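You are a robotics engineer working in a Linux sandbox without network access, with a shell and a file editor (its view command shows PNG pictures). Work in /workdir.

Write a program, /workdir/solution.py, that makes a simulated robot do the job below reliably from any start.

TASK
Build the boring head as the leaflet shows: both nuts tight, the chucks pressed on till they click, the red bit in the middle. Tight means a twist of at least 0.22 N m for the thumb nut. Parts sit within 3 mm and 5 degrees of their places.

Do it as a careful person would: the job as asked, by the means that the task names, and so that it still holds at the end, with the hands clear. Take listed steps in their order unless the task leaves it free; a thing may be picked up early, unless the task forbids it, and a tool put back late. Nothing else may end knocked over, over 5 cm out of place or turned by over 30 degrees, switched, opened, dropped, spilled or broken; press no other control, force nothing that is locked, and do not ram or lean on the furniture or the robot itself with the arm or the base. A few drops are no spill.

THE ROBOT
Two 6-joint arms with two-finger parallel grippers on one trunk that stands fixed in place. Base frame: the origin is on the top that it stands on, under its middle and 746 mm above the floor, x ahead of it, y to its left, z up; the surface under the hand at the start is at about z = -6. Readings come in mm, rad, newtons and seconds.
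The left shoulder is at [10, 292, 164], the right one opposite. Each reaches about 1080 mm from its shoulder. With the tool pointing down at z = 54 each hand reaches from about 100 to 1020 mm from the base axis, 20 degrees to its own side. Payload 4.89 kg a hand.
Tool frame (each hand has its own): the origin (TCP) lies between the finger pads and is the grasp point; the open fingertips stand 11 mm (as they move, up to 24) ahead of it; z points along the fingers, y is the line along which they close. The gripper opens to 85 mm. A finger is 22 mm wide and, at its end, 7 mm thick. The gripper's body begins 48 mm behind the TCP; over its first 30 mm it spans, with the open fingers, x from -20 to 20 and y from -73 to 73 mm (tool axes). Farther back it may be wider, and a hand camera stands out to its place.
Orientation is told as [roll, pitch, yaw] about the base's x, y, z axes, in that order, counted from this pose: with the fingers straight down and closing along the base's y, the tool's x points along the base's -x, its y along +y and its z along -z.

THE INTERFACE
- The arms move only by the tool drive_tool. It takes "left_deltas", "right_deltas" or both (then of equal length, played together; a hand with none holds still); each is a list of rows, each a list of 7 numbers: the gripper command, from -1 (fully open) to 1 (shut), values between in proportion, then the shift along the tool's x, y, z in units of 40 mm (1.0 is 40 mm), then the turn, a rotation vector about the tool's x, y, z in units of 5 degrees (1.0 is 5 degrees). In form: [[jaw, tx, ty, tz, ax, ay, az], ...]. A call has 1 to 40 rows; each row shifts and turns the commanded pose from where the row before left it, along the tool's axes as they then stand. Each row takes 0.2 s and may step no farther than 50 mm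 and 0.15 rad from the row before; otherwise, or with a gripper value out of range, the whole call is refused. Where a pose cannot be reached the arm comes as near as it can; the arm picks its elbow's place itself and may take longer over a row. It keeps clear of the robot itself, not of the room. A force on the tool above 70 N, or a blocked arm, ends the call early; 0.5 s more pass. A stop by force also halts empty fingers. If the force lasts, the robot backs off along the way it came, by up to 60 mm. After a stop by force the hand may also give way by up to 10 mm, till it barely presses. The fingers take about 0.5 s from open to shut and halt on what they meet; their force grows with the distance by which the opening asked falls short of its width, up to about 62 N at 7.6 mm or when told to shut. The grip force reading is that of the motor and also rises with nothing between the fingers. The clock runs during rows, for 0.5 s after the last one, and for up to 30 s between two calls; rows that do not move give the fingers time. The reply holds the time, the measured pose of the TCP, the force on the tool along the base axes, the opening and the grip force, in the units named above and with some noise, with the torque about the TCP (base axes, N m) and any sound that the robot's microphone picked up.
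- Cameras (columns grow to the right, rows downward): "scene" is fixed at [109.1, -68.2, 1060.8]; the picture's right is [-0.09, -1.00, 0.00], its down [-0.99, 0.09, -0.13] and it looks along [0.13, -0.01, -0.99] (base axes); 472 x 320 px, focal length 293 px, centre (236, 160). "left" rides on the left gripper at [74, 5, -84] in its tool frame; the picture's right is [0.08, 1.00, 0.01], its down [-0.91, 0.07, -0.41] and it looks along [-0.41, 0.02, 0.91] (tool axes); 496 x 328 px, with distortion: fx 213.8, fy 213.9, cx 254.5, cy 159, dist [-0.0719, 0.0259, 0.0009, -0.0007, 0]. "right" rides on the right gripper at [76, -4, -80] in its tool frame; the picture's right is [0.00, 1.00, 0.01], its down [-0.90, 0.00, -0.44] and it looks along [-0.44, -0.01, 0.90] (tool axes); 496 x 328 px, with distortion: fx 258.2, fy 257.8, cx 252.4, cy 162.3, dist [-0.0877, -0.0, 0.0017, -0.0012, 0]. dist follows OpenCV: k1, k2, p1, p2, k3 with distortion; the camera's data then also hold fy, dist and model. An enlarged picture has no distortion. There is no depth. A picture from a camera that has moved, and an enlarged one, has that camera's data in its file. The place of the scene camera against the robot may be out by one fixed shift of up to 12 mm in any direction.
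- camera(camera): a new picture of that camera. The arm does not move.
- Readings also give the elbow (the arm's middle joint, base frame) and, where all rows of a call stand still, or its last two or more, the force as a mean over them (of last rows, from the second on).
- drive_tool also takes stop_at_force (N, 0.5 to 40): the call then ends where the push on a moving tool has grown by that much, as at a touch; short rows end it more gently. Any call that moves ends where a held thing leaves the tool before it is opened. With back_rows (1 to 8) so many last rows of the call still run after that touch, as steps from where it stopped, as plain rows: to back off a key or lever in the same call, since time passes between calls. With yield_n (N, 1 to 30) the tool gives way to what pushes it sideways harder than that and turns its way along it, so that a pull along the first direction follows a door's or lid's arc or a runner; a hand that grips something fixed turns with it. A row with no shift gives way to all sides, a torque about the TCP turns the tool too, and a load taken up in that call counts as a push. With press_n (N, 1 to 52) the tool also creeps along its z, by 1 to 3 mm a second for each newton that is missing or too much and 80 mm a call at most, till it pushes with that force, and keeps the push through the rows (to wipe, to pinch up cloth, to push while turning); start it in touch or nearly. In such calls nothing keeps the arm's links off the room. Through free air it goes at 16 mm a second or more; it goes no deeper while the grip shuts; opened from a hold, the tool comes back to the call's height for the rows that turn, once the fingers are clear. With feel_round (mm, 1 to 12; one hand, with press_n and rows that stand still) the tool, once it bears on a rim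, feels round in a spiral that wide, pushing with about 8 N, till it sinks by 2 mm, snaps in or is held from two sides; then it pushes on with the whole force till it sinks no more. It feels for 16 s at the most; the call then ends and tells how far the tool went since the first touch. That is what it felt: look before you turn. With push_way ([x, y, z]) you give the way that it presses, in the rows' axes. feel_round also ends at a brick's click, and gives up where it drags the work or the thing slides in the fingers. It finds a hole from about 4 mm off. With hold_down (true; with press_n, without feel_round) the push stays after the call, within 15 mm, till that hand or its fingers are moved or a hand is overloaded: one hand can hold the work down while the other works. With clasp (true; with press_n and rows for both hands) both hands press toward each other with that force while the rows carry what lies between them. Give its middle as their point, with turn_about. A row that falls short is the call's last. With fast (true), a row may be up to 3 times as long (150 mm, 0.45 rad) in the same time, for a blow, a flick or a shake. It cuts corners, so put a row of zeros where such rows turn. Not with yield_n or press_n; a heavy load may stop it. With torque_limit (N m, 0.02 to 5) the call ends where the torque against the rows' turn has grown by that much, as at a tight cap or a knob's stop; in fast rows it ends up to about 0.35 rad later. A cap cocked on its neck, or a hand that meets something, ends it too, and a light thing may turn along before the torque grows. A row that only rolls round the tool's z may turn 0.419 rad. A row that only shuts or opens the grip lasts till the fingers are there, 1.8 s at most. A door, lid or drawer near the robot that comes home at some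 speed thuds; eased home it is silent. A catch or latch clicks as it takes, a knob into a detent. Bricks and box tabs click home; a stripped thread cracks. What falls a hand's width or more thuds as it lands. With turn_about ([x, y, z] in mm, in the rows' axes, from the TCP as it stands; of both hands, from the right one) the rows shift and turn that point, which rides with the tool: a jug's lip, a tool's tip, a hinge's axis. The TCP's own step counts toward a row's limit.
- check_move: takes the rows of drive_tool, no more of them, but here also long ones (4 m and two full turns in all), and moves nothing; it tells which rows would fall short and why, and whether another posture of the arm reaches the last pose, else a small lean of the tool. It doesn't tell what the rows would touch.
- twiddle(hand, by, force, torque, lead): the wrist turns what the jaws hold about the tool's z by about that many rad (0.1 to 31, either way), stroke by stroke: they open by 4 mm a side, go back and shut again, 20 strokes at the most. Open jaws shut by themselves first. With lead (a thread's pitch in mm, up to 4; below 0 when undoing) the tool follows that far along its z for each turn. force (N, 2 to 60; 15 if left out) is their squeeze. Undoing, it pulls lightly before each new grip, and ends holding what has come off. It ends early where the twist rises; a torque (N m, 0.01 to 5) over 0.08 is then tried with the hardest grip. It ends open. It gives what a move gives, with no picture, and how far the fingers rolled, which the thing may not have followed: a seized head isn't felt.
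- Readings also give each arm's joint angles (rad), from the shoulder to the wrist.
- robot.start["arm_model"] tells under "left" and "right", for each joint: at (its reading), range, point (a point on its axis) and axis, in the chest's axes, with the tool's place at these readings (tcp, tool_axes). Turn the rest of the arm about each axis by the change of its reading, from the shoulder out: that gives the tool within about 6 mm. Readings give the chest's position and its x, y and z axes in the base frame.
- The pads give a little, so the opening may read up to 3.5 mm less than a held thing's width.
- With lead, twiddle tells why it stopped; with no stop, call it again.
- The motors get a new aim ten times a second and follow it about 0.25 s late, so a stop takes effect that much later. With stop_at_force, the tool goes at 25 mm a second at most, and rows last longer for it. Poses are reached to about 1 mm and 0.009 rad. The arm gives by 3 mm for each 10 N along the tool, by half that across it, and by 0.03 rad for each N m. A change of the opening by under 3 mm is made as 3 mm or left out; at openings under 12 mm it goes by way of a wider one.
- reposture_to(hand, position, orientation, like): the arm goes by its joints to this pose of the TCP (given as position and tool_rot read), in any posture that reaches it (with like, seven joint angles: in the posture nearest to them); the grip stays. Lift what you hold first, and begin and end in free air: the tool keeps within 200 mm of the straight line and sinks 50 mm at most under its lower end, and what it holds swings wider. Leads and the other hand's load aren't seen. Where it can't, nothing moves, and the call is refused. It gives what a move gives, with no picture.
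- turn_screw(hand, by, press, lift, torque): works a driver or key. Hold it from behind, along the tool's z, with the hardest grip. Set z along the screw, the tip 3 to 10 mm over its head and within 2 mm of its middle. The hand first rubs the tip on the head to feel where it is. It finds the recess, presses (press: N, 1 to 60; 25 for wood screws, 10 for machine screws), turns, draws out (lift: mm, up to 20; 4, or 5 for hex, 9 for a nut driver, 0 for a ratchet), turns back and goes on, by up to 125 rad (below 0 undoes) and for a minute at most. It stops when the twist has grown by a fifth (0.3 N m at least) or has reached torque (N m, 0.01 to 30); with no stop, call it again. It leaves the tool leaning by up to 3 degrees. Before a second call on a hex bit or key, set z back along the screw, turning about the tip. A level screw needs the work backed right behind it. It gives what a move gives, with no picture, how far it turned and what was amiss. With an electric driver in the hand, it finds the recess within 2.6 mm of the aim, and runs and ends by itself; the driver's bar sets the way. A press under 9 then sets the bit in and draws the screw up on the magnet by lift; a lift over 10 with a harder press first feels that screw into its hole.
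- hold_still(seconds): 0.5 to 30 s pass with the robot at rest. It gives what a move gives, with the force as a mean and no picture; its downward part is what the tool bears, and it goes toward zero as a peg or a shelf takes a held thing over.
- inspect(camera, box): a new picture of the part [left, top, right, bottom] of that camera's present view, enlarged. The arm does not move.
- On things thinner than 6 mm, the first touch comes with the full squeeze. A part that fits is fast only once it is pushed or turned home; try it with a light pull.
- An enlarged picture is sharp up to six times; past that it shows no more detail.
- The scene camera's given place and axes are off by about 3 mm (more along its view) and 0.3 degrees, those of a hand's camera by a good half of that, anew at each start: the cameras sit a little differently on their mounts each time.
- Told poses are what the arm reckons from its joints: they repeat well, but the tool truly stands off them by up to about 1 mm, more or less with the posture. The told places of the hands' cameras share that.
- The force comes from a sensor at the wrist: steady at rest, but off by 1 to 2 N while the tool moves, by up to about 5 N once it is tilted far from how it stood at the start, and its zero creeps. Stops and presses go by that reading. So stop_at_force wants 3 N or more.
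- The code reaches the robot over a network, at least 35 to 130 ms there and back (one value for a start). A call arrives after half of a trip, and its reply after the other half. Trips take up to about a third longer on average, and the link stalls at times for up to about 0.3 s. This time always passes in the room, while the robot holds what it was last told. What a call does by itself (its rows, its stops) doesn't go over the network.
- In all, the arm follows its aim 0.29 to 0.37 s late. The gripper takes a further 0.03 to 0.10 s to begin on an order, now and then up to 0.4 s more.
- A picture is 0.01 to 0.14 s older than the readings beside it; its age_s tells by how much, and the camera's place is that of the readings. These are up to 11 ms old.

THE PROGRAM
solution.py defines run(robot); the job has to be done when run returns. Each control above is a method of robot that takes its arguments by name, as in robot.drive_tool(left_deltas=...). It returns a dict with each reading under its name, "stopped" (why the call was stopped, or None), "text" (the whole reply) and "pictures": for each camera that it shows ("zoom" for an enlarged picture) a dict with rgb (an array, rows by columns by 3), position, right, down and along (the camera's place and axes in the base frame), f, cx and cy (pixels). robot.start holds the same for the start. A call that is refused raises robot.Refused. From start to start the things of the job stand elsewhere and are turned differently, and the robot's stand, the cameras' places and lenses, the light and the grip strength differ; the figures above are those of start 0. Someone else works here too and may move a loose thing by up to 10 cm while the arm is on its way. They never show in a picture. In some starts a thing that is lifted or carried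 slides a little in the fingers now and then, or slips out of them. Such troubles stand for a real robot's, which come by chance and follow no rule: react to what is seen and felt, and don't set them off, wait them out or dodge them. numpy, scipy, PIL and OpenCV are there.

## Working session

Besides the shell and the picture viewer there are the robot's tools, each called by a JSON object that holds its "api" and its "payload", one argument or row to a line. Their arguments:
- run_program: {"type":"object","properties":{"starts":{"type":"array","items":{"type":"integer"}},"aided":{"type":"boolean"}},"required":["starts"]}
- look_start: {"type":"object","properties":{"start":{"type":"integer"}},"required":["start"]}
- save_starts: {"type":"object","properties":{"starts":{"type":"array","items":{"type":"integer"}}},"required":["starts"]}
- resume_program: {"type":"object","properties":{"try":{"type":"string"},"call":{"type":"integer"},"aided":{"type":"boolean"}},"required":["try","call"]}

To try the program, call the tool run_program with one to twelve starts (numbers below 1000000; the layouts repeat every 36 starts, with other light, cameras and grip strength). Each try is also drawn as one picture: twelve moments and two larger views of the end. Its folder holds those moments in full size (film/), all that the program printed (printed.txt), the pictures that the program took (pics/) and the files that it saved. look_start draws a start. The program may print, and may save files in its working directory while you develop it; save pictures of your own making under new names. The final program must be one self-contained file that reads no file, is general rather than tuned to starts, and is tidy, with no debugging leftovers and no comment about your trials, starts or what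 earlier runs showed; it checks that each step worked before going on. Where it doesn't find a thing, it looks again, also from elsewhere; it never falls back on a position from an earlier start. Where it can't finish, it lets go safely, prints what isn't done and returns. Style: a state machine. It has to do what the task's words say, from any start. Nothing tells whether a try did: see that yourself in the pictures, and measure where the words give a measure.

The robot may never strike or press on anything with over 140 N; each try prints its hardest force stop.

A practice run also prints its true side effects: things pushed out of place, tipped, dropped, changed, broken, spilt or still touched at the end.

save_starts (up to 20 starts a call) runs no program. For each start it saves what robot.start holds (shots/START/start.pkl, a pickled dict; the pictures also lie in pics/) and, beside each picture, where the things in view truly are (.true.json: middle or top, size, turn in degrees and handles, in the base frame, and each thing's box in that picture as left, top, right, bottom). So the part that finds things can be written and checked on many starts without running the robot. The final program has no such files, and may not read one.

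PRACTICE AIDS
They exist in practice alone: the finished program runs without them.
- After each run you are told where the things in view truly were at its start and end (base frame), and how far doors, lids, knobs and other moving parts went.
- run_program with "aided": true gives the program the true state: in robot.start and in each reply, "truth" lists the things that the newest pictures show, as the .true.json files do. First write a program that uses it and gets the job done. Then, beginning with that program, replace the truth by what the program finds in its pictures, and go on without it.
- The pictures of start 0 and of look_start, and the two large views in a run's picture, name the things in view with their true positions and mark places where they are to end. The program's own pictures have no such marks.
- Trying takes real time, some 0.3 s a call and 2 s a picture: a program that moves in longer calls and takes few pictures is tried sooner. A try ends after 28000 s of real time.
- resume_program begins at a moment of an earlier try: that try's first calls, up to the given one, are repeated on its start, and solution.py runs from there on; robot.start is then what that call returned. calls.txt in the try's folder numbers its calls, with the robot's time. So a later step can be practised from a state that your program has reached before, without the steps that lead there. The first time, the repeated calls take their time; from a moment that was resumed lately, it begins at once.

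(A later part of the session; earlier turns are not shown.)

```bash
cd /workdir && cat src/35_scene.py src/40_arm.py
```

```text
# ---------------------------------------------------------------- what is where

LIKELY, SURE = 0.4, 0.5


class Scene:
    """All that is known of the table and the things on it."""

    def __init__(self):
        self.table, self.scale, self.things, self.seated = -6.0, 1.0, [], []
        cells = Chart.GRID.reshape(-1, 3)
        self.top = np.all([body.distance(cells) > 4 for body in TRUNK], axis=0).reshape(Chart.GRID.shape[:2])

    @property
    def large(self):
        return [t for t in self.things if t.kind.large]

    def of(self, kind):
        return [t for t in self.things if t.kind is kind]

    def loose(self, *kinds):
        return [t for t in self.things if t.kind in kinds and t not in self.seated]

    def besides(self, thing):
        return [t for t in self.things if t is not thing]

    def ground(self, points):
        """The height of the level face on which a thing would lie at each point."""
        heights = np.full(len(points), self.table)
        for thing in self.large:
            local = thing.into(points)
            for solid in thing.filled:
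                if solid.form == "box" and thing.pose.tilt < 0.1:
                    over = np.all(np.abs(local - solid.middle)[:, :2] < solid.half[:2], axis=1)
                    heights[over] = np.maximum(heights[over], thing.out(Z * solid.z1)[2])
        return heights

    def guesses(self, kind, point, yaw):
        """The ways in which a thing of the kind may lie with its mark near the point."""
        levels = np.unique(self.ground(point + np.vstack([circle(4), circle(9), circle(14)])))
        for level, tilt in product([self.table] if kind.large else levels, kind.rests):
            if kind.large:
                yaws = [yaw + a + b for a in np.arange(0, kind.period, np.pi) for b in (-0.06, 0, 0.06)]
            else:
                yaws = np.arange(0, 360, 12) * DEG if tilt else np.unique(np.arange(4) / 4 * kind.period)
            for turned in yaws:
                yield Thing(kind, Pose(R=attitude(turned, tilt)), self.scale).resting(np.r_[point[:2], level])

    def identify(self, kind, point, yaw, views, freedom):
        """The best reading of what lies near the point as a thing of the kind."""
        guesses = list(self.guesses(kind, point, yaw))
        views = views_of(guesses[0], views)
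        if not kind.large:
            views = sorted(views, key=lambda v: -v.shows(point + circle(15), self.large).sum() * v.pixels_per_mm(point))[:3]
        reach, reaches = (24, (14, 8, 5, 3)) if kind.large else (10, (4, 3, 2))
        ranked = sweep(guesses, views, reach)
        firsts = [next(t for t in ranked if abs(t.pose.tilt - tilt) < DEG) for tilt in kind.rests]
        readings = [fit(t, views, freedom, reaches, self.large) for t in dict.fromkeys(ranked[:3] + firsts)]
        return max(readings, key=lambda thing: thing.score)

    def spot(self, kind, chart, tries, freedom=slack()):
        """Readings of the clearest patches of the kind's paint that no known thing accounts for."""
        known = [t for t in self.things if t.score > SURE and t.kind.large == kind.large]
        fresh = ((point, yaw) for point, yaw in chart.patches(kind, self.scale)
                 if not any(t.distance(point[None])[0] < 3 for t in known))
        return [self.identify(kind, point, yaw, chart.views, freedom) for point, yaw in islice(fresh, tries)]

    def bits_in_rack(self, views):
        return [fit(Thing(kind, Pose(rack.out([x, 0, RACK_HOLE_FLOOR])), self.scale), views, slack((2, 2, 0.3)), (3, 2), self.large)
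                for rack, x, kind in product(self.of(RACK), BITS_AT, (RED_BIT, BLACK_BIT))]

    def admit(self, readings):
        """Takes up the readings that are likely and do not clash with better ones."""
        for thing in sorted(readings, key=lambda t: -t.score):
            rivals = [t for t in self.things if clash(thing, t)]
            alike = sorted((t for t in self.of(thing.kind) if t not in rivals), key=lambda t: -t.score)
            rivals += alike[count_of(thing.kind) - 1:]
            if thing.score > LIKELY and all(t.score < thing.score and t.kind.large <= thing.kind.large for t in rivals):
                self.things = [t for t in self.things if t not in rivals] + [thing]

    def lacks(self, kind):
        return sum(t.score > SURE for t in self.of(kind)) < count_of(kind)

    def find_housing(self, views):
        """Finds the housing, and by it the table's height and the size of all things."""
        self.top &= Chart(views, self).table_top()
        readings = self.spot(HOUSING, Chart(views, self), 5, slack((8, 8, 4), scale=0.05))
        for reading, scale in product(sorted(readings, key=lambda t: -t.score)[:2], (0.93, 0.98, 1.02, 1.07)):
            self.admit([fit(Thing(HOUSING, reading.pose, scale), views, slack((8, 8, 4), scale=0.03), (5, 3, 2))])
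        for housing in self.of(HOUSING):
            self.table, self.scale = housing.pose.p[2], housing.scale

    def find_large(self, views):
        for kinds in ((LEAFLET,), (STAND, RACK), (COVER,)):
            if any(self.lacks(kind) for kind in kinds):
                chart = Chart(views, self)
                self.admit([reading for kind in kinds for reading in self.spot(kind, chart, 8 // len(kinds))])

    def find_small(self, views):
        chart = Chart(views, self)
        self.admit(self.bits_in_rack(views))
        for kind in (SPINDLE, BEARING, NUT, CHUCK, WASHER, RED_BIT, BLACK_BIT):
            if self.lacks(kind):
                self.admit(self.spot(kind, chart, 8))

    def confirm(self, part, views):
        """Measures a part and its neighbours in close views; tells whether it is there."""
        kind, others = part.kind, self.besides(part)
        readings = [fit(part.at(part.pose), views, slack((3, 3, 1)), (4, 2, 1.5), others)]
        if not kind.large:
            readings.append(self.identify(kind, part.out(kind.mark.mean(0)), 0, views, slack()))
        best = max((fit(t, views, slack((2, 2, 0.7)), (1.5,), others) for t in readings), key=lambda t: t.score)
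        if len(views) > 1:
            askew = fit(best.at(best.pose), views, slack((3, 3, 4), (8, 8, 8)), (4, 3, 2, 1.5), others)
            if askew.score > best.score + 0.02:
                best = askew
        if best.score < LIKELY:
            return False
        part.pose, part.score = best.pose, best.score
        for other in others:
            if other.kind not in (HOUSING, LEAFLET) and other not in self.seated and other.distance(part.surface(8)).min() < 25:
                seen = fit(other.at(other.pose), views, slack((1, 1, 0.3), (0, 0, 30 / other.radius)), (3, 2), self.besides(other))
                other.pose = seen.pose if seen.score > LIKELY else other.pose
        return True


def count_of(kind):
    return max(1, sum(seat.kind is kind for seat in SEATS))


def clash(a, b):
    """Whether two things would take up the same room."""
    apart, (small, big) = norm(a.middle - b.middle), sorted((a, b), key=lambda t: t.radius)
    return apart < a.radius + b.radius and (apart < 9 or np.mean(big.distance(small.surface(5)) < -2.5) > 0.12
                                            or small.distance(big.surface(5)).min() < -5)


# ---------------------------------------------------------------- the arms

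ROW_SHIFT, ROW_TWIST, ROWS_PER_CALL = 40.0, 0.14, 40


class Setback(Exception):
    """A move or a step did not go as planned."""


class Load(NamedTuple):
    """A held part, its pose in the tool's frame and its width between the pads."""
    part: Thing
    hold: Pose
    width: float

    def tool_for(self, pose):
        return pose * self.hold.inv()


class Arm(Linkage):
    """An arm with its hand and camera.

    mount corrects the camera's told place (shift and turn in the tool's axes), and offset
    brings the arm's told positions into line with the other arm's at the housing.
    """

    def __init__(self, robot, name, side):
        super().__init__(side)
        self.robot, self.name, self.load, self.other = robot, name, None, None
        self.mount, self.offset, self.calibrated = np.zeros(6), np.zeros(3), False
        self.note(robot.start)
        self.asked = min(self.opening, WIDE_OPEN)
        self.optics = robot.camera(camera=name)["pictures"][name]
        self.lens = self.pose.inv() * camera_pose(self.optics)

    def note(self, reply):
        self.pose = Pose(reply[f"{self.name}_position"] + self.offset, tool_axes(*reply[f"{self.name}_tool_rot"][::-1]))
        self.q = np.delete(reply[f"{self.name}_joint angles"], 2)
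        self.opening = reply[f"{self.name}_opening"]
        self.stopped, self.text = reply["stopped"] or "", reply["text"]
        if self.load:
            part = self.load.part
            part.pose = self.pose * self.load.hold
            if self.opening < self.load.width - 4.5:
                self.load = None
                raise Setback(f"the {part.kind.name} has slipped from the fingers")

    def rows(self, poses):
        steps = [a.inv() * b for a, b in zip([self.pose] + poses, poses)]
        return [np.r_[1 - 2 * self.asked / WIDE_OPEN, s.p / 40, rotvec(s.R) / (5 * DEG)].tolist() for s in steps]

    def can_follow(self, poses):
        poses = poses[::-(len(poses) // ROWS_PER_CALL + 1)][::-1]
        return "every row is in reach" in self.robot.check_move(**{f"{self.name}_deltas": self.rows(poses)})["text"]

    def drive(self, poses, **options):
        rows = self.rows(poses)
        for first in range(0, len(rows), ROWS_PER_CALL):
            self.note(self.robot.drive_tool(**{f"{self.name}_deltas": rows[first:first + ROWS_PER_CALL]}, **options))
            if self.stopped:
                break

    def follow(self, poses, opening=None):
        """Goes through free air and comes to rest at the last pose."""
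        self.asked = self.asked if opening is None else opening
        self.drive(poses + poses[-1:])
        if self.stopped or norm(self.pose.p - poses[-1].p) > 25:
            raise Setback(f"the {self.name} hand did not get where it was sent ({self.stopped or 'out of reach'})")

    def move(self, goal, step=25.0):
        self.follow(self.pose.steps_to(goal, step, ROW_TWIST))

    def rise(self, height):
        self.move(self.pose.shifted(height * Z))

    def feel(self, goal, force=4.0, step=2.0):
        """Goes slowly toward the goal; tells whether it touched something on the way."""
        self.drive(self.pose.steps_to(goal, step, ROW_TWIST), stop_at_force=force)
        return bool(self.stopped)

    def press(self, force, poses=None, **options):
        """Pushes straight down."""
        self.drive(poses or 6 * [self.pose], press_n=force, push_way=(-Z @ self.pose.R).tolist(), **options)

    def grip(self, opening):
        self.asked, self.load = opening, None
        self.drive([self.pose])

    def twiddle(self, by, lead, **options):
        self.note(self.robot.twiddle(hand=self.name, by=by, lead=lead, **options))
        self.asked = self.opening

    @lru_cache(None)
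    def hand(self, opening):
        """The solids of the hand in the tool's frame."""
        x, y, z = self.lens.p
        return tuple(finger_solids(opening) + [tube(84, -285, -78), box(34, 50, -115, -68, -39),
                                               box(38, 36, z - 30, z + 6, x + 4, y), box(x, 30, z - 40, z - 5, x / 2)])

    @lru_cache(None)
    def hand_points(self, opening):
        """Points on the hand, and the room that each needs besides: none at the fingers' ends."""
        ends = np.vstack([s.surface(4) for s in self.hand(opening)[:4]])
        rest = np.vstack([s.surface(11) for s in self.hand(opening)[4:]])
        return np.vstack([ends, rest]), np.r_[np.zeros(len(ends)), np.full(len(rest), 4.0)]

    def bodies(self):
        return [link_body(*link) for link in self.links(self.q)] + [Body(self.pose, self.hand(round(self.opening)))]

    def picture(self, frame):
        reply = self.robot.inspect(camera=self.name, box=[int(round(edge)) for edge in frame])
        fingers = Body(self.pose, finger_solids(self.load.width if self.load else self.opening))
        return View(reply["pictures"]["zoom"], self, [fingers] + TRUNK + self.bodies()[:2] + self.other.bodies())

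    def look(self, point, radius):
        """An enlarged picture of what lies within the radius of a point."""
        optics, local = self.optics, (self.pose * self.lens).into(point)
        size = np.array(optics["rgb"].shape[1::-1])
        ray = local[:2] / local[2]
        middle = [optics["cx"], optics["cy"]] + optics["f"] * ray * (1 + optics["dist"][0] * ray @ ray)
        half = size * np.clip(radius * optics["f"] * np.hypot(1, norm(ray)) / local[2] / size[1], 1 / 12, 1 / 2)
        middle = np.clip(middle, half, size - half)
        return self.picture([*(middle - half), *(middle + half)])

    def look_around(self):
        """Four enlarged pictures that cover what the camera sees ahead of the fingers."""
        size = np.tile(self.optics["rgb"].shape[1::-1], 2)
        return [self.picture(size * [x, y, x + 0.45, y + 0.42]) for x in (0.08, 0.47) for y in (0.0, 0.32)]
```

```bash
cd /workdir && cat src/50_planning.py
```

```text
# ---------------------------------------------------------------- planning

CRUISE_GAP, CRUISE_FLOOR, HOVER = 12.0, 72.0, 55.0


class Plan(NamedTuple):
    """A grasp: where the tool goes, how wide it comes, and whether the part can go straight to its seat."""
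    cost: float
    tool: Pose
    grip: Grip
    opening: float
    direct: bool


class Space:
    """The room in which an arm can move, with one part left out."""

    def __init__(self, arm, scene, without=None):
        self.arm, self.scene = arm, scene
        props = [Body(t.pose, [box(300, 420, -130, 2, -150)], t.scale) for t in scene.of(LEAFLET)]
        self.bodies = scene.besides(without) + props + TRUNK + arm.other.bodies()
        self.middles, self.radii = np.array([b.middle for b in self.bodies]), np.array([b.radius for b in self.bodies])

    def gaps(self, tool, opening, load=None, leeway=0.0):
        """The free room at points all over the hand, the outer links and the load."""
        q = self.arm.joints(tool, leeway)
        if q is None:
            return np.array([-99.0])
        points, needs = self.arm.hand_points(round(opening))
        if load:
            carried = load.part.at(load.hold).surface(8)
            points, needs = np.vstack([points, carried]), np.r_[needs, np.zeros(len(carried))]
        links = self.arm.links(q)
        points = tool.out(points)
        gaps = np.min([link_body(*link).distance(points) for link in links[:2]], axis=0)
        for start, end, radius in links[2:]:
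            points, needs, gaps = np.vstack([points, np.linspace(start, end, 9)]), np.r_[needs, 9 * [radius]], np.r_[gaps, 9 * [999]]
        gaps = np.minimum(gaps, points[:, 2] - self.scene.table)
        apart = np.sqrt((points ** 2).sum(1) - 2 * self.middles @ points.T + (self.middles ** 2).sum(1)[:, None] + 1e-6)
        for k in np.flatnonzero((apart - needs).min(1) < self.radii + 20):
            gaps = np.minimum(gaps, self.bodies[k].distance(points, needs + 20))
        return gaps - needs

    def crowding(self, tool, opening, least):
        """A cost for how near things come to the hand; infinite where they come nearer than the least."""
        gaps = self.gaps(tool, opening)
        return np.sqrt(np.sum(ramp(gaps, 7, 0) ** 2)) / 2 if gaps.min() > least else np.inf

    def effort(self, tool, q=None):
        """A cost for the joints' way to a pose."""
        goal = self.arm.joints(tool)
        return np.inf if goal is None else 0.4 * np.abs(goal - (self.arm.q if q is None else q)).max()

    def swings(self, stops, height):
        """Poses from stop to stop at one height, with all joints turning evenly."""
        joints = [self.arm.joints(Pose([*stop.p[:2], height], stop.R), 0.15) for stop in stops]
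        if any(q is None for q in joints):
            return []
        poses = [self.arm.tool_at(q) for a, b in zip(joints, joints[1:]) for q in np.linspace(a, b, int(np.abs(b - a).max() / 0.125) + 2)]
        return [Pose([*pose.p[:2], height], pose.R) for pose in poses]

    def route(self, goal, opening):
        """A clear way to the goal, as low as may be: up, across and down. None if there is none."""
        arm, start = self.arm, self.arm.pose
        home = Pose([360, 140 * arm.side, 0], tool_axes(0))

        def room(tool):
            return self.gaps(tool, opening, arm.load, 0.15).min()

        ends = [(end.p[:2], room(end)) for end in (start, goal)]
        for via, lift in product(([], [home]), (0, 35, 70, 120, 190, 280)):
            corners = [start] + self.swings([start, *via, goal], max(start.p[2], goal.p[2]) + lift) + [goal]
            poses = [pose for a, b in zip(corners, corners[1:]) if norm(a.p - b.p) + 100 * norm(a.R - b.R) > 0.1
                     for pose in a.steps_to(b, ROW_SHIFT, ROW_TWIST)] or [goal]
            if len(corners) > 2 and all(room(pose) > min(CRUISE_GAP, *(gap + 0.1 * norm(pose.p[:2] - xy) - 3 for xy, gap in ends))
                                        for pose in poses):
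                return poses
        return None

    def reach(self, goal, opening, onward=()):
        """Takes the hand to the goal, if there is a way and the arm can go on to the onward poses."""
        poses = self.route(goal, opening)
        if not poses or not self.arm.can_follow(poses + list(onward)):
            return False
        self.arm.follow(poses, None if self.arm.load else opening)
        return True

    def vantage(self, point, distance, yaw, pitch, slant):
        """The tool's pose from which the camera sees the point at a slant from the fingers' direction."""
        axes = tool_axes(yaw, pitch)
        return Pose(point - axes @ (self.arm.lens.p + distance * turn(Y, -slant) @ Z), axes)

    def face(self, point, distance, away_from=None):
        """Brings the camera to where it sees the point, if asked from another side than a given eye."""
        options = []
        for yaw, (pitch, slant, cost), farther in product(range(0, 360, 30), ((18, 14, 0), (0, 22, 1), (-22, 22, 2)), (0, 1, 2)):
            tool = self.vantage(point, distance + 80 * farther, yaw * DEG, pitch * DEG, slant * DEG)
            if away_from is None or angle_between(tool.out(self.arm.lens.p) - point, away_from - point) > 20 * DEG:
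                options.append((cost + 1.5 * farther + self.effort(tool), tool))
        for _, tool in sorted(options, key=lambda option: option[0]):
            if self.gaps(tool, WIDE_OPEN).min() > CRUISE_GAP and self.in_sight(point, tool) and self.reach(tool, WIDE_OPEN):
                return True
        return False

    def in_sight(self, point, tool):
        own = [link_body(*link) for link in self.arm.links(self.arm.joints(tool))[:2]]
        points, eye = point + circle(18, 10), tool.out(self.arm.lens.p)
        return not any(body.hides(points, eye).any() for body in own + TRUNK + self.arm.other.bodies())

    def grasps(self, part, grip):
        """The tool's poses for a grip on a part as it lies."""
        if part.kind.large:
            spins = np.arange(2) * np.pi
        elif np.sin(part.pose.tilt) < 0.2:
            spins = np.arange(0, 360, 15) * DEG
        else:
            spins = heading(Z @ part.pose.R) + np.arange(2) * np.pi
        for spin, lean, aside in product(spins, {grip.lean, -grip.lean}, {grip.aside, -grip.aside}):
            axes = tool_axes(spin, lean * DEG) @ turn(Z, grip.roll * DEG)
            back = [aside, 0, fingertip(grip.width * part.scale) - grip.beyond * part.scale]
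            tool = part.pose * Pose(grip.height * part.scale * Z - axes @ back, axes)
            if angle_between(tool.z, -Z) < 50 * DEG:
                yield tool

    def seatings(self, load, poses, q=None):
        """Costs and poses of the tool for the load at one of the poses, the best first."""
        tools = [load.tool_for(pose) for pose in poses]
        options = [(self.effort(t, q) + self.crowding(t.shifted(2.5 * Z), load.width + 8, 0), t) for t in tools]
        return sorted((option for option in options if option[0] < np.inf), key=lambda option: option[0])

    def free_spots(self, near):
        """Places on the table with room all around, those near a point first."""
        spots = Chart.GRID[::7, ::7][cv2.erode(self.scene.top.astype(np.uint8), np.ones((41, 41)))[::7, ::7] > 0]
        spots = spots + self.scene.table * Z
        room = np.min([body.distance(spots + 10 * Z, 200) - (70 if body in TRUNK or body.radius > 200 else 0)
                       for body in self.bodies], axis=0)
        costs = norm(spots - near, axis=1) / 8 - np.minimum(room, 65) + 999 * (norm(spots - self.arm.shoulder, axis=1) < 340)
        for _ in range(4):
            spot = spots[costs.argmin()]
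            costs[norm(spots - spot, axis=1) < 60] = np.inf
            yield spot

    def set_downs(self, load, tool, spots):
        """The ways to lay the load on one of the spots, the handiest rest first: its number and the tool's pose."""
        pose = tool * load.hold
        hinge = unit(cross(Z, pose.z)) if np.sin(pose.tilt) > 0.2 else tool.R[:, 1]
        for (number, tilt), spot in product(enumerate(load.part.kind.rests), spots):
            axes = (turn(hinge, tilt - pose.tilt) if tilt else swing(pose.z, Z)) @ pose.R
            if angle_between(load.tool_for(Pose(R=axes)).z, -Z) > 52 * DEG or not stable(load.part.kind, tilt):
                continue
            poses = [load.part.at(Pose(R=turn(Z, yaw) @ axes)).resting(spot).pose for yaw in np.arange(0, 360, 30) * DEG]
            for _, goal in self.seatings(load, poses, self.arm.joints(tool, 0.15))[:3]:
                yield number, goal

    def plans(self, part, seat_poses):
        """Grasps of a part with which it can go to its seat, or else be laid down handier; the best first."""
        kind, plans, around = part.kind, [], Space(self.arm, self.scene, part)
        spots = list(around.free_spots(part.middle))
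        for grip in GRIPS[kind]:
            if sum(plan.cost < grip.cost + 2 for plan in plans) > 4:
                break
            width, found = grip.width * part.scale, []
            for tool in self.grasps(part, grip):
                if around.gaps(tool, width).min() > 0.2:
                    cost, opening = min((self.crowding(tool, width + play, 0.3) + 14 / play, width + play) for play in (14, 8, 4.5))
                    if cost < np.inf and all(self.gaps(tool.shifted(h * Z), opening).min() > 0.3 for h in (8, 20, 35, HOVER)):
                        found.append(Plan(grip.cost + cost + self.effort(tool), tool, grip, opening, False))
            outlooks = {}
            for plan in sorted(found, key=lambda plan: plan.cost):
                load = Load(part, plan.tool.inv() * part.pose, width)
                key = tuple(np.round(load.hold.z, 1))
                if key not in outlooks:
                    outlooks[key] = around.outlook(load, plan.tool, seat_poses, spots)
                plans.append(plan._replace(cost=plan.cost + outlooks[key], direct=outlooks[key] == 0))
        return sorted((plan for plan in plans if plan.cost < np.inf), key=lambda plan: plan.cost)

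    def outlook(self, load, tool, seat_poses, spots):
        """The cost of what follows a grasp: none if it leads straight to the seat."""
        most_lean = (32 if stable(load.part.kind, 0) else 50) * DEG
        if angle_between(load.hold.z, -Z) < most_lean and self.seatings(load, seat_poses):
            return 0
        return 10 + 15 * next(self.set_downs(load, tool, spots), [np.inf])[0]


def stable(kind, tilt):
    """Whether a part stays at that tilt on the bare table."""
    return tilt > 0 if kind in (RED_BIT, BLACK_BIT) else tilt == 0 or kind not in (WASHER, BEARING)
```

```bash
cd /workdir && cat src/60_job.py src/90_dev.py
```

```text
# ---------------------------------------------------------------- the job

SURVEY_PLACES = ([(300, 380, 90), (260, 210, 90), (300, 70, 90)], [(420, 430, 60), (330, 200, 0), (200, -120, -60)])
PARK_BEARINGS = (17, 65, 125)
MOST_SETBACKS = 12


class State(Enum):
    SURVEY = auto()
    CALIBRATE = auto()
    CHOOSE = auto()
    SEARCH = auto()
    EXAMINE = auto()
    PICK = auto()
    LAY_DOWN = auto()
    INSERT = auto()
    FASTEN = auto()
    CHECK = auto()
    RECOVER = auto()
    FINISH = auto()
    END = auto()


class Job:
    """The state machine: the method named like a state does its work and returns the next state."""

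    def __init__(self, robot):
        self.robot, self.scene, self.todo = robot, Scene(), list(SEATS)
        self.arms = left, right = Arm(robot, "left", 1), Arm(robot, "right", -1)
        left.other, right.other, self.arm = right, left, left
        self.part, self.views, self.lost_at = None, [], None
        self.setbacks, self.searches, self.troubles, self.moved_aside = 0, 0, [], []

    def run(self):
        state = State.SURVEY
        while state is not State.END:
            try:
                state = getattr(self, state.name.lower())()
            except (Setback, self.robot.Refused) as trouble:
                print(f"{state.name}: {trouble}")
                self.setbacks += 1
                self.troubles.append(self.part)
                state = State.END if state is State.FINISH else State.RECOVER if self.setbacks < MOST_SETBACKS else State.FINISH
        for seat in self.todo:
            print(f"Not done: the {seat.kind.name} at {seat.x * self.scene.scale:+.0f} mm along the housing.")

    @property
    def seat(self):
        return self.todo[0]

    @property
    def housing(self):
        return self.scene.of(HOUSING)[0]

    def space(self):
        return Space(self.arm, self.scene, self.part if self.arm.load else None)

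    def on_seat(self, height):
        return self.housing.out([self.seat.x, 0, height])

    def seat_poses(self):
        """The poses in which the part would be at home; a gear's teeth must meet its neighbour's gaps."""
        if self.part.kind is not self.seat.kind:
            return []
        yaw = self.housing.pose.yaw
        if self.part.kind is SPINDLE and self.scene.seated[-1].kind is SPINDLE:
            yaw = 2 * yaw - self.scene.seated[-1].pose.yaw + TOOTH / 2
        spins = np.arange(0, 2 * np.pi, self.part.kind.period or 15 * DEG)
        return [Pose(self.on_seat(self.seat.home), attitude(yaw + spin)) for spin in spins]

    def park(self, arm, clear_of=None):
        """Takes an arm off to its side, turned so that its shoulder leaves the room over a point free."""
        def room(pose):
            column = clear_of + np.outer(np.arange(0, 400, 40), Z)
            return min(170, *(link_body(*link).distance(column, 200).min() for link in arm.links(arm.joints(pose))[1:]))

        poses = [Pose(arm.shoulder + turn(Z, arm.side * b * DEG) @ [335, 0, 240], tool_axes(arm.side * b * DEG)) for b in PARK_BEARINGS]
        pose = poses[0] if clear_of is None else max(poses, key=room)
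        return norm(pose.p - arm.pose.p) < 10 or Space(arm, self.scene).reach(pose, WIDE_OPEN)

    def engage(self, arm, point=None):
        """Makes an arm the working one and parks the other."""
        self.arm = arm
        if not (self.park(arm.other, point) or self.park(arm) and self.park(arm.other, point)):
            raise Setback(f"there is no way to park the {arm.other.name} arm")

    def scan(self, places):
        views = []
        for arm in (self.arm, self.arm.other):
            self.engage(arm)
            for x, y, yaw in places:
                axes = tool_axes(arm.side * yaw * DEG, 14 * DEG)
                if self.space().reach(Pose([x, arm.side * y, 450] - axes @ arm.lens.p, axes), WIDE_OPEN):
                    views += arm.look_around()
        return views

    def touch(self, point, force=0):
        """Sets the shut fingers on a level face near the point and presses; returns the face's height."""
        arm, space = self.arm, self.space()
        tools = [Pose(point + fingertip(0) * Z, tool_axes(arm.pose.yaw + yaw)) for yaw in np.arange(0, 360, 15) * DEG]
        tools.sort(key=lambda tool: space.effort(tool) + space.crowding(tool.shifted(7 * Z), 0, 1))
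        tool = next((tool for tool in tools[:6] if space.reach(tool.shifted(24 * Z), arm.asked, [tool])), None)
        if tool is None:
            raise Setback("there is no way to the place that is to be touched")
        arm.grip(0)
        if not arm.feel(tool.shifted(-7 * Z), step=3):
            raise Setback("the fingers felt nothing where a face was expected")
        if force:
            arm.press(force)
        height = arm.pose.p[2] - fingertip(0)
        arm.rise(HOVER + 0.3 * force)
        return height

    def lose(self, part):
        self.scene.things, self.lost_at = self.scene.besides(part), part.middle
        return State.SEARCH

    # ------------------------------------------------------------ states

    def survey(self):
        for arm in self.arms:
            arm.rise(max(0, 400 - arm.pose.p[2]))
        for places in SURVEY_PLACES:
            self.views += self.scan(places)
            self.scene.find_housing(self.views)
            self.scene.find_large(self.views)
            if self.scene.of(HOUSING) and self.scene.of(LEAFLET):
                break
        return State.CALIBRATE if self.scene.of(HOUSING) else State.FINISH

    def calibrate(self):
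        """Sees the housing from all sides and touches it: that fixes its place and the camera's mount."""
        arm, scene, views = self.arm.other if self.arm.calibrated else self.arm, self.scene, []
        self.engage(arm)
        for yaw, x, distance in ((-135, 0, 250), (-90, -50, 170), (-30, 0, 180), (30, 0, 250), (90, 50, 170), (135, 0, 180)):
            space, point = self.space(), self.housing.out([x, 0, BLOCK_TOP])
            if space.reach(space.vantage(point, distance, heading(point - arm.shoulder) + yaw * DEG, 0, 20 * DEG), WIDE_OPEN):
                views.append(arm.look(point, 0.48 * distance))
        others = scene.besides(self.housing)
        seen = self.housing.at(self.housing.pose)
        fit(seen, views, slack((4, 4, 4), scale=0 if arm.other.calibrated else 0.02), (6, 4, 3, 2, 1.5), others, arm=arm)
        if len(views) < 3 or seen.score < LIKELY:
            raise Setback("the housing could not be measured")
        point = seen.out([20, 0, BLOCK_TOP])
        error = self.touch(point) - point[2]
        seen.pose = seen.pose.shifted(error * Z)
        arm.mount[2] -= error
        arm.calibrated = True
        if not arm.other.calibrated:
            self.housing.pose, self.housing.scale, self.housing.score = seen.pose, seen.scale, 1.0
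            scene.table, scene.scale = seen.pose.p[2], seen.scale
            return State.CALIBRATE
        arm.offset = self.housing.pose.p - seen.pose.p
        arm.pose = arm.pose.shifted(arm.offset)
        for thing in others:
            thing.pose, thing.scale = Pose([*thing.pose.p[:2], scene.table], thing.pose.R), scene.scale
            fit(thing, self.views, slack((4, 4, 0.3)), (5, 3, 2), scene.besides(thing))
        scene.find_small(self.views)
        return State.CHOOSE

    def choose(self):
        """Picks the part for the next seat, or a neighbour that stands in the way of it."""
        if not self.todo:
            return State.FINISH
        parts = self.scene.loose(self.seat.kind)
        if not parts:
            return State.SEARCH
        self.part = min(parts, key=lambda t: (self.troubles.count(t) // 2, t.score < SURE, norm(t.middle - self.arm.pose.p)))
        if self.troubles.count(self.part) > 1:
            for other in self.scene.loose(BEARING, SPINDLE, COVER, NUT, CHUCK):
                if other not in [self.part, *self.moved_aside] and other.distance(self.part.surface(8)).min() < 22:
                    return self.move_aside(other)
        return State.EXAMINE

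    def move_aside(self, part):
        self.part, self.lost_at = part, part.middle
        self.moved_aside.append(part)
        return State.EXAMINE

    def search(self):
        """Looks for a missing part: where it was last known, then all over, at last under the gears."""
        scene, views = self.scene, []
        self.searches = max(self.searches + 1, 3 if self.lost_at is None else 1)
        if self.searches <= 2:
            point = np.r_[self.lost_at[:2], scene.ground(self.lost_at[None])]
            for _ in range(2):
                if self.space().face(point, 150 + 100 * self.searches, views[0].camera.p if views else None):
                    views += self.arm.look_around()
        elif self.searches <= 4:
            views = self.scan(SURVEY_PLACES[self.searches % 2])
        else:
            gears = [t for t in scene.loose(SPINDLE) if t not in self.moved_aside]
            return self.move_aside(gears[0]) if gears else State.FINISH
        scene.find_large(views)
        scene.find_small(views)
        return State.CHOOSE

    def examine(self):
        part = self.part
        arms = sorted(self.arms, key=lambda arm: norm((part.middle - arm.shoulder)[:2]) - 150 * (arm is self.arm))
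        under_shoulder = norm((part.middle - arms[0].shoulder)[:2]) < 275
        self.engage(arms[(under_shoulder + self.troubles.count(part)) % 2], part.middle)
        if not self.space().face(part.middle, 160 + 0.6 * part.radius):
            raise Setback(f"there is no place from which to see the {part.kind.name}")
        self.views = [self.arm.look(part.middle, part.radius + 22)]
        return State.PICK if self.scene.confirm(part, self.views) else self.lose(part)

    def pick(self):
        """Goes over the part, measures it once more from there, and then takes it."""
        arm, part, space = self.arm, self.part, self.space()
        plans = space.plans(part, self.seat_poses())
        plan = next((p for p in plans[:60] if space.reach(p.tool.shifted(HOVER * Z), p.opening, [p.tool])), None)
        if plan is None:
            raise Setback(f"the {arm.name} hand has no way to take the {part.kind.name}")
        if len(self.views) < 2:
            self.views.append(arm.look(part.middle, part.radius + 12))
            return State.PICK if self.scene.confirm(part, self.views) else self.lose(part)
        arm.feel(plan.tool.shifted(-plan.grip.feel * Z), force=5, step=4)
        if arm.pose.p[2] > plan.tool.p[2] + 3:
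            raise Setback(f"the fingers met something over the {part.kind.name}")
        arm.grip(0)
        width = plan.grip.width * part.scale
        if not -4 < arm.opening - width < 2.5:
            raise Setback(f"the fingers shut to {arm.opening:.1f} mm, which is not the {part.kind.name}'s width")
        miss = arm.pose.inv() * plan.tool
        arm.load = Load(part, Pose(miss.p * (X + Z), turn(rotvec(miss.R) * Y)) * plan.tool.inv() * part.pose, width)
        self.searches = 0
        arm.rise(max(HOVER, self.scene.table + CRUISE_FLOOR - part.surface(8)[:, 2].min()))
        return State.INSERT if plan.direct else State.LAY_DOWN

    def watch_load(self):
        """Sees how the part sits in the fingers, as it may have slid."""
        arm, part = self.arm, self.part
        view = arm.look(part.middle, part.radius + 6)
        seen = fit(part.at(part.pose), [view], slack((2, 0.3, 3), (0.3, 5, 8)), (5, 3, 2), axes=arm.pose.R)
        return seen

    def lay_down(self):
        arm, part, space = self.arm, self.part, self.space()
        spots = list(space.free_spots((part.middle + self.housing.middle) / 2))
        goals = (goal for _, goal in space.set_downs(arm.load, arm.pose, spots))
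        goal = next((goal for goal in goals if space.reach(goal.shifted(30 * Z), arm.load.width, [goal])), None)
        if goal is None:
            raise Setback(f"there is no place to lay the {part.kind.name}")
        self.watch_load()
        arm.feel(goal.shifted(-6 * Z), step=3)
        arm.grip(min(WIDE_OPEN, arm.load.width + 16))
        arm.rise(HOVER + 15)
        return State.CHOOSE

    def insert(self):
        arm, part, seat, space = self.arm, self.part, self.seat, self.space()
        entry, caught, home = (self.on_seat(height)[2] for height in (seat.entry, seat.caught, seat.home))
        goals = (goal for _, goal in space.seatings(arm.load, self.seat_poses()))
        goal = next((g for g in goals if space.reach(g.shifted((entry - home + 22) * Z), arm.load.width, [g])), None)
        if goal is None:
            return State.LAY_DOWN
        self.watch_load()
        arm.move(goal.shifted((entry - home + 8) * Z))
        arm.feel(goal.shifted(-2 * Z))
        for _ in range(3):
            if part.pose.p[2] < caught:
                break
            if part.pose.p[2] > entry - 2.5 or part.kind is COVER:
                arm.press(8, feel_round=4)
            elif part.kind is SPINDLE:
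                axis = Pose(part.pose.p)
                arm.press(5, [axis * Pose(R=turn(Z, 12 * DEG * np.sin(t))) * axis.inv() * arm.pose for t in np.linspace(0, 2 * np.pi, 30)])
            else:
                arm.press(20)
        if part.pose.p[2] > caught:
            raise Setback(f"the {part.kind.name} stands {part.pose.p[2] - home:.1f} mm over its seat")
        arm.grip(arm.load.width + 9)
        return State.FASTEN

    def fasten(self):
        part, seat = self.part, self.seat
        if part.kind is NUT:
            self.tighten()
        top = self.on_seat(seat.home) + part.height * Z
        self.arm.rise(top[2] + fingertip(0) + 24 - self.arm.pose.p[2])
        if seat.push:
            for _ in range(3):
                proud = self.touch(top, seat.push) - top[2]
                if abs(proud) < 1.2:
                    break
            else:
                raise Setback(f"the {part.kind.name} stays {proud:.1f} mm proud")
        else:
            self.arm.rise(30)
        return State.CHECK

    def tighten(self):
        arm = self.arm
        for _ in range(7):
            arm.twiddle(31, THREAD_PITCH * self.scene.scale, torque=NUT_TORQUE)
            if "rose to the torque" in arm.stopped:
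                return
        raise Setback("the nut does not come tight")

    def check(self):
        arm, part, scene = self.arm, self.part, self.scene
        arm.grip(60)
        home = Pose(self.on_seat(self.seat.home), attitude(part.pose.yaw))
        view = arm.look(part.at(home).middle, part.radius + 12)
        seen = fit(part.at(home), [view], slack((0.5, 0.5, 2)), (4, 2, 1.5), scene.besides(part))
        part.pose, part.score = Pose(home.p, seen.pose.R), 1.0
        scene.seated.append(part)
        print(f"The {part.kind.name} at {self.seat.x * scene.scale:+.0f} mm is seated.")
        self.todo.pop(0)
        self.setbacks = 0
        return State.CHOOSE

    def recover(self):
        """Frees the hand and lifts it; a part that is still held is tried once more and then laid down."""
        arm = self.arm
        if not arm.load:
            arm.grip(min(WIDE_OPEN, arm.opening + 10))
        arm.rise(np.clip(self.scene.table + 230 - arm.pose.p[2], 0, 80))
        if arm.load:
            return State.INSERT if self.setbacks % 2 else State.LAY_DOWN
        if all(arm.calibrated for arm in self.arms):
            return State.CHOOSE
        return State.CALIBRATE if self.scene.of(HOUSING) else State.SURVEY

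    def finish(self):
        arm = self.arm
        if arm.load:
            arm.feel(arm.pose.shifted((self.scene.table - arm.pose.p[2]) * Z), step=4)
        arm.grip(min(WIDE_OPEN, arm.opening + 10))
        arm.rise(max(0, self.scene.table + 230 - arm.pose.p[2]))
        self.park(arm)
        return State.END


def run(robot):
    Job(robot).run()


# ================================================================ development harness
import pickle, time, traceback, sys, re
np.set_printoptions(precision=1, suppress=True, linewidth=220)
class _Rec:
    def __init__(s, robot):
        s.robot, s.Refused, s.start, s.log, s.t = robot, robot.Refused, robot.start, [], 0
        s.keep('start', {}, robot.start)
    def keep(s, name, k, r):
        r = dict(r)
        r['pictures'] = {n: dict(p, rgb=cv2.imencode('.png', p['rgb'])[1]) for n, p in r.get('pictures', {}).items() if name in ('camera', 'inspect')}
        s.log.append((name, k, r)); s.t = r.get('time_s', s.t)
    def __getattr__(s, name):
        def call(**k):
            r = getattr(s.robot, name)(**k); s.keep(name, k, r)
            h = 'left' if 'left_deltas' in k or k.get('hand') == 'left' else 'right'
            if name == 'check_move':
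                if 'every row' not in r['text']: print('     x', len(k[h+'_deltas']), r['text'][:150].replace('\n', ' '))
            elif name in ('drive_tool', 'twiddle'):
                ex = [l for l in r['text'].split('\n') if not l.startswith(('left_', 'right_', 'chest', 'time_s', 'left joints', 'right joints', 'stopped')) and l != r['stopped']]
                o = {a: b for a, b in k.items() if a in ('press_n', 'feel_round', 'stop_at_force')}
                st = re.sub(r'stopped in row \d+ \(\w+ hand\): ', '', r['stopped'] or ''); st = 'TOUCH' if 'as much as was asked' in st else st[:110]
                if ex or o or st: print(f"     #{len(s.log)-1} {name[:2]} {o or ''} p{np.array(r[h+'_position'])} F{np.array(r[h+'_ft_force'])} o{r[h+'_opening']}", st, str(ex or '')[:200])
            return r
        return call
def _t(t): return f"{t.kind.name} {t.score:.2f} {t.middle} t{t.pose.tilt/DEG:.0f} y{t.pose.yaw/DEG:.0f}"
def _wrap(cls, name, before=None, after=None):
    f = getattr(cls, name)
    def g(self, *a, **k):
        b = before(self, *a) if before else None
        r = f(self, *a, **k)
        if after: after(self, r, b, *a)
        return r
    setattr(cls, name, g)
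for _s in State:
    if _s is not State.END:
        _wrap(Job, _s.name.lower(), lambda j, n=_s.name: print(f"{j.robot.t:.0f}s #{len(j.robot.log)-1} >{n} {j.arm.name[0]} {j.part.kind.name if j.part else ''}"))
_wrap(Job, 'calibrate', None, lambda j, r, b: print('   mount', j.arm.mount * [1, 1, 1, 1000, 1000, 1000], 'offset', j.arm.offset, f's {j.scene.scale:.4f}', j.housing.pose.p))
_wrap(Job, 'touch', None, lambda j, r, b, p, *a: print(f'   touch {r-p[2]:+.2f}'))
_wrap(Scene, 'find_small', lambda s, v: list(s.things), lambda s, r, b, v: print('   found', '; '.join(_t(t) for t in s.things if t not in b or not s.seated and t.kind.large), 'LACKS', [k.name for k in GRIPS if s.lacks(k)]))
_wrap(Scene, 'confirm', lambda s, p, v: p.middle, lambda s, r, b, p, v: print('   confirm', r, _t(p), 'moved', p.middle - b))
_wrap(Space, 'plans', lambda *a: time.process_time(), lambda s, r, b, *a: print(f'   plans {len(r)} {time.process_time()-b:.1f}s', *[f'{p.cost:.1f} {tuple(p.grip)[:4]} o{p.opening:.0f} {p.direct}' for p in r[:1]]))
def _watch(j, r, b):
    d = (r.pose.p - b.p) @ j.arm.pose.R; print(f'   inhand {j.part.kind.name} {r.score:.2f} foot', d, 'rot', rotvec(r.pose.R @ b.R.T) @ j.arm.pose.R / DEG)
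_wrap(Job, 'watch_load', lambda j: j.part.pose, _watch)
_wrap(Job, 'insert', None, lambda j, r, b: print('   foot-home', j.part.kind.name, j.part.pose.p - j.on_seat(j.seat.home)))
_fit = fit
def fit(thing, *a, **k):
    p = thing.pose.p; r = _fit(thing, *a, **k)
    if sys._getframe(1).f_code.co_name in ('check', 'calibrate'): print('   fit', sys._getframe(1).f_code.co_name, _t(r), 'moved', r.pose.p - p)
    return r
def run(robot):
    rec = _Rec(robot); t0 = time.time()
    try:
        global JOB; JOB = Job(rec); JOB.run()
    except Exception:
        traceback.print_exc(file=sys.stdout)
    print(f'END sim {rec.t:.0f}s real {time.time()-t0:.0f}s cpu {time.process_time():.0f}s')
    if not getattr(robot, 'replay', False):
        pickle.dump(rec.log, open('log.pkl', 'wb')); print('\n' * 3000)
```

```bash
cd /workdir && cat tools/env.py tools/mock.py tools/t1.py tools/sub.py tools/build.sh tools/last.sh tools/mont.py tools/truth.py; ls runs/011_start4 runs/011_start4/*/ | head -60; ls shots
```

```text
import sys,glob,pickle,time,json
sys.path.insert(0,'/workdir/tools')
from mont import mont
for f in sorted(glob.glob('/workdir/src/[0-8]*.py')): exec(compile(open(f).read(),f,'exec'))
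np.set_printoptions(precision=2,suppress=True,linewidth=200)
cv2.setNumThreads(1)
NAMES={'ball bearing':BEARING,'geared spindle':SPINDLE,'thumb nut':NUT,'quick chuck':CHUCK,'gear cover':COVER,'thick washer':WASHER,'red dowel bit':RED_BIT,'black dowel bit':BLACK_BIT}
def draw(v,things,others=(),k=2,block=False):
    im=cv2.resize((v.rgb-10).astype(np.uint8)[:,:,::-1],None,fx=k,fy=k,interpolation=cv2.INTER_CUBIC)
    if block:
        g=np.stack(np.meshgrid(np.arange(4,v.size[0]-4,6),np.arange(4,v.size[1]-4,6)),-1).reshape(-1,2);c=v.camera;d=np.c_[(g-v.centre)/v.f,np.ones(len(g))]@c.R.T;P=c.p+d*(-c.p[2]/d[:,2:])
        for a in g[~v.shows(P)]: cv2.circle(im,tuple((a*k).astype(int)),1,(255,0,255),-1)
    for t in things:
        for a in v.project(v.outline(t,[o for o in others if o is not t])[0]):cv2.circle(im,tuple(np.round((a*k+(k-1)/2)*16).astype(int)),10,(0,255,0),-1,cv2.LINE_AA,4)
    return im
class FA:
    def __init__(s): s.mount=np.zeros(6);s.offset=np.zeros(3)
def views_from(log,names=None):
    arms={'left':FA(),'right':FA()};vs=[]
    for e in log:
        if names and e['name'] not in names: continue
        p=dict(e['pic'])
        if p['rgb'].ndim<3:p['rgb']=cv2.imdecode(p['rgb'],1)
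        a=arms[e['hand']];a.pose=Pose(e['p'],e['R']);sd=1 if e['hand']=='left' else -1;L=Linkage(sd);O=Linkage(-sd)
        b=TRUNK+[Body(a.pose,finger_solids(e['open']))]+[link_body(*l) for l in L.links(np.delete(e['q'],2))[:2]+O.links(O.joints(Pose([380,-sd*520,400],tool_axes(0))))[:2]]
        vs.append(View(p,a,b))
    return vs,arms
def true_thing(t,s):
    R=attitude(t['yaw']*DEG,t['tilt']*DEG);return Thing(NAMES[t['name']],Pose(np.array(t['centre'])-R[:,2]*t['size'][2]/2,R),s)
# kinematic stand-in for the robot, with things placed from saved truth; tests the planning alone
exec(open('/workdir/tools/env.py').read())
from scipy.spatial.transform import Rotation
class Mock:
    class Refused(Exception): pass
    def __init__(s,st):
        s.st=st;s.P={h:Pose(st[h+'_position'],tool_axes(0)) for h in('left','right')};s.o={'left':85,'right':85};s.start=s.reply();s.n=0
    def reply(s):
        r=dict(stopped=None,text='')
        for h,P in s.P.items():
            q=Linkage(1 if h=='left' else -1).joints(P,.2)
            r.update({h+'_position':list(P.p),h+'_tool_rot':list(Rotation.from_matrix(P.R@np.diag([-1.,1,-1])).as_euler('xyz')),h+'_joint angles':list(np.insert(q,2,0)),h+'_opening':s.o[h]})
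        return r
    def camera(s,camera): return s.st
    def check_move(s,**k): return dict(text='every row is in reach')
    def drive_tool(s,**k):
        h='left' if 'left_deltas' in k else 'right'
        for r in k[h+'_deltas']:
            r=np.array(r);assert norm(r[1:4])*40<50 and norm(r[4:])*5*DEG<.15;s.P[h]=s.P[h]*Pose(r[1:4]*40,turn(r[4:],5*DEG));s.o[h]=(1-r[0])*42.5;s.n+=1
        return s.reply()
if __name__=='__main__':
  import os
  for s in map(int,sys.argv[1:]):
    st=pickle.load(open(f'shots/{s}/start.pkl','rb'));rb=Mock(st);j=Job(rb);sc=j.scene
    log,truth=pickle.load(open(f'runs/011_start{s}/log.pkl','rb'));vs,arms=views_from(log,['survey'])
    t0=time.time();sc.find_housing(vs)
    for a in arms.values(): fit(j.housing,[v for v in vs if v.arm is a],slack((0,0,0),(0,0,0)),(3,2),arm=a)
    sc.find_large(vs);sc.find_small(vs);print('==',s,f'{time.time()-t0:.0f}s',[(t.kind.name,round(float(t.score),2)) for t in sc.large],[k.name for k in GRIPS if sc.lacks(k)])
    for a in j.arms:a.rise(400-a.pose.p[2])
    while j.todo:
        if j.choose() is State.SEARCH: print('missing',j.seat.kind.name);j.todo.pop(0);continue
        part=j.part;arms=sorted(j.arms,key=lambda a:norm((part.middle-a.shoulder)[:2]));arms=arms[::-1] if norm((part.middle-arms[0].shoulder)[:2])<275 else arms
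        for a in arms:
            t0=time.time();n=rb.n;j.engage(a,part.middle);f=j.space().face(part.middle,170);t1=time.time();sp=j.space();pl=sp.plans(part,j.seat_poses());t2=time.time()
            p=next((p for p in pl[:60] if sp.reach(p.tool.shifted(HOVER*Z),p.opening)),None)
            if not(p and f and p.cost<7+14*(part.kind is CHUCK)+3*(part.kind is WASHER)) or time.time()-t0>6:
                print(f'{part.kind.name} {part.score:.2f} {part.middle.round()} t{part.pose.tilt/DEG:.0f} {a.name} face {f} {t1-t0:.1f}+{t2-t1:.1f}+{time.time()-t2:.1f}s rows {rb.n-n} plans {len(pl)}',p and (round(float(p.cost),1),tuple(p.grip)[:4],round(p.opening),p.direct),a.other.pose.p.round())
            if p:break
        part.pose=j.seat_poses()[0];sc.seated.append(part);j.todo.pop(0)
exec(open('tools/env.py').read())
for s in map(int,sys.argv[1:]):
    log,truth=pickle.load(open(f'runs/011_start{s}/log.pkl','rb'));vs,arms=views_from(log,['survey'])
    ts=[x for x in truth if x['name']=='gear cover'][0]['size'][0]/200;T=[true_thing(t,ts) for t in truth if t['name'] in NAMES]
    sc=Scene();t0=time.time();sc.top&=Chart(vs,sc).table_top();ch=Chart(vs,sc);print('==',s,'scale',ts,'table',[t.pose.p[2] for t in T if t.kind is COVER],'chart %.1f'%(time.time()-t0))
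    def show(r): print(f'{time.time()-t0:.0f}s',r[0].kind.name if r else '',' '.join(f"{t.score:.2f}({t.pose.p[0]:.0f},{t.pose.p[1]:.0f},y{t.pose.yaw/DEG:.0f},s{t.scale:.3f})" for t in r))
    r=sc.spot(HOUSING,ch,4,slack((8,8,4),scale=.05));show(r);h=max(r,key=lambda t:t.score)
    r=[fit(Thing(HOUSING,h.pose,k),vs,slack((8,8,4),scale=.03),(5,3,2)) for k in(.93,.965,1,1.035,1.07)];show(r);h=max(r,key=lambda t:t.score)
    for a in arms.values(): fit(h,[v for v in vs if v.arm is a],slack((0,0,0),(0,0,0)),(3,2),arm=a)
    sc.things.append(h);sc.scale=h.scale;sc.table=h.pose.p[2];print(sc.table)
    for k,n in((LEAFLET,5),(STAND,4),(RACK,3),(COVER,8)):
        r=sc.spot(k,ch,n,slack());show(r);sc.things.append(max(r,key=lambda t:t.score))
    ch=Chart(vs,sc)
    for k in(SPINDLE,NUT,BEARING,CHUCK,WASHER):
        r=sc.spot(k,ch,7,slack());o=[]
        for t in r:
            u=min(T,key=lambda u:norm(u.middle-t.middle));d=norm(u.middle-t.middle)
            o.append(f'{t.score:.2f}'+(f'*[{d:.1f},{angle_between(u.pose.z,t.pose.z)/DEG:.0f}]' if u.kind is k and d<25 else f'({u.kind.name})' if d<25 else f'({t.pose.p[0]:.0f},{t.pose.p[1]:.0f})'))
        print(f'{time.time()-t0:.0f}s',k.name,*o);sc.things+=[t for t in r if t.score>.55]
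def sub(f,*pairs):
    f='/workdir/src/'+f;s=open(f).read()
    for a,b in zip(pairs[::2],pairs[1::2]):
        if isinstance(a,tuple):
            i=s.index(a[0]);j=s.index(a[1],i+1) if a[1] else len(s);s=s[:i]+b+s[j:]
        else:
            assert s.count(a)==1,(s.count(a),a);s=s.replace(a,b)
    open(f,'w').write(s)
cd /workdir; if [ "$1" = final ]; then cat src/[0-8]*.py > solution.py; else cat src/*.py > solution.py; fi; python3 -c "import solution" && wc -l solution.py
cd /workdir; n=$(ls runs | tail -1 | cut -d_ -f1); for d in runs/${n}_*; do echo "== $d"; grep . $d/printed.txt | tail -n ${1:-200} | sed "s/stopped in row.*TOUCH.*/TOUCH/; s/  */ /g; s/; the commanded pose is now the measured one//" | cut -c1-${2:-330}; done
import sys,cv2,numpy as np
def mont(files,out,cols=3,scale=1.0,label=True):
    ims=[cv2.imread(f) if isinstance(f,str) else f for f in files]
    ims=[cv2.resize(i,None,fx=scale,fy=scale,interpolation=cv2.INTER_CUBIC if scale>1 else cv2.INTER_AREA) for i in ims]
    h=max(i.shape[0] for i in ims);w=max(i.shape[1] for i in ims)
    rows=(len(ims)+cols-1)//cols
    M=np.zeros((rows*h,cols*w,3),np.uint8)
    for k,i in enumerate(ims):
        if label and isinstance(files[k],str): cv2.putText(i,'/'.join(files[k].split('/')[-3:]).replace('/pics',''),(3,12),0,0.4,(0,255,255),1)
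        M[k//cols*h:k//cols*h+i.shape[0],k%cols*w:k%cols*w+i.shape[1]]=i
    cv2.imwrite(out,M)
if __name__=='__main__':
    mont(sys.argv[4:],sys.argv[1],int(sys.argv[2]),float(sys.argv[3]))
import json,sys,pickle
for s in sys.argv[1:]:
    t=[]
    for c in('scene','left','right'):
        for x in json.load(open(f'shots/{s}/pics/000_{c}.true.json'))['things']:
            if not any(y['centre']==x['centre'] for y in t): t.append(x)
    st=pickle.load(open(f'shots/{s}/start.pkl','rb'))
    print('--',s, json.load(open(f'shots/{s}/pics/000_scene.json'))['position'],st['left_position'],st['right_position'])
    by={}
    for x in t: by.setdefault(x['name'],[]).append(x)
    for n,l in by.items():
        print('  ',n,[int(v) for v in l[0]['size']],' '.join(f"({x['centre'][0]:.0f},{x['centre'][1]:.0f},{x['centre'][2]:.0f} y{x['yaw']:.0f} t{x['tilt']})" if n in('quick chuck','gear cover','head leaflet') or x['tilt'] else f"({x['centre'][0]:.0f},{x['centre'][1]:.0f},{x['centre'][2]:.0f})" for x in l))
runs/011_start4:
calls.txt
film
film.png
log.pkl
pics
printed.txt
solution.py

runs/011_start4/film/:
00_0s.png
01_5s.png
02_5s.png
03_12s.png
04_19s.png
05_19s.png
06_24s.png
07_24s.png
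08_31s.png
09_31s.png
10_31s.png
11_31s.png

runs/011_start4/pics/:
000_left.json
000_left.png
000_right.json
000_right.png
000_scene.json
000_scene.png
006_zoom.json
006_zoom.png
008_left.json
008_left.png
009_zoom.json
009_zoom.png
010_zoom.json
010_zoom.png
011_zoom.json
011_zoom.png
012_zoom.json
012_zoom.png
015_left.json
015_left.png
016_zoom.json
016_zoom.png
017_zoom.json
017_zoom.png
018_zoom.json
018_zoom.png
019_zoom.json
019_zoom.png
021_zoom.json
021_zoom.png
024_zoom.json
024_zoom.png
026_right.json
026_right.png
027_zoom.json
027_zoom.png
0
1
10
11
12
13
14
15
16
17
18
19
2
3
36
37
4
40
44
5
52
53
54
6
7
72
73
8
9
```

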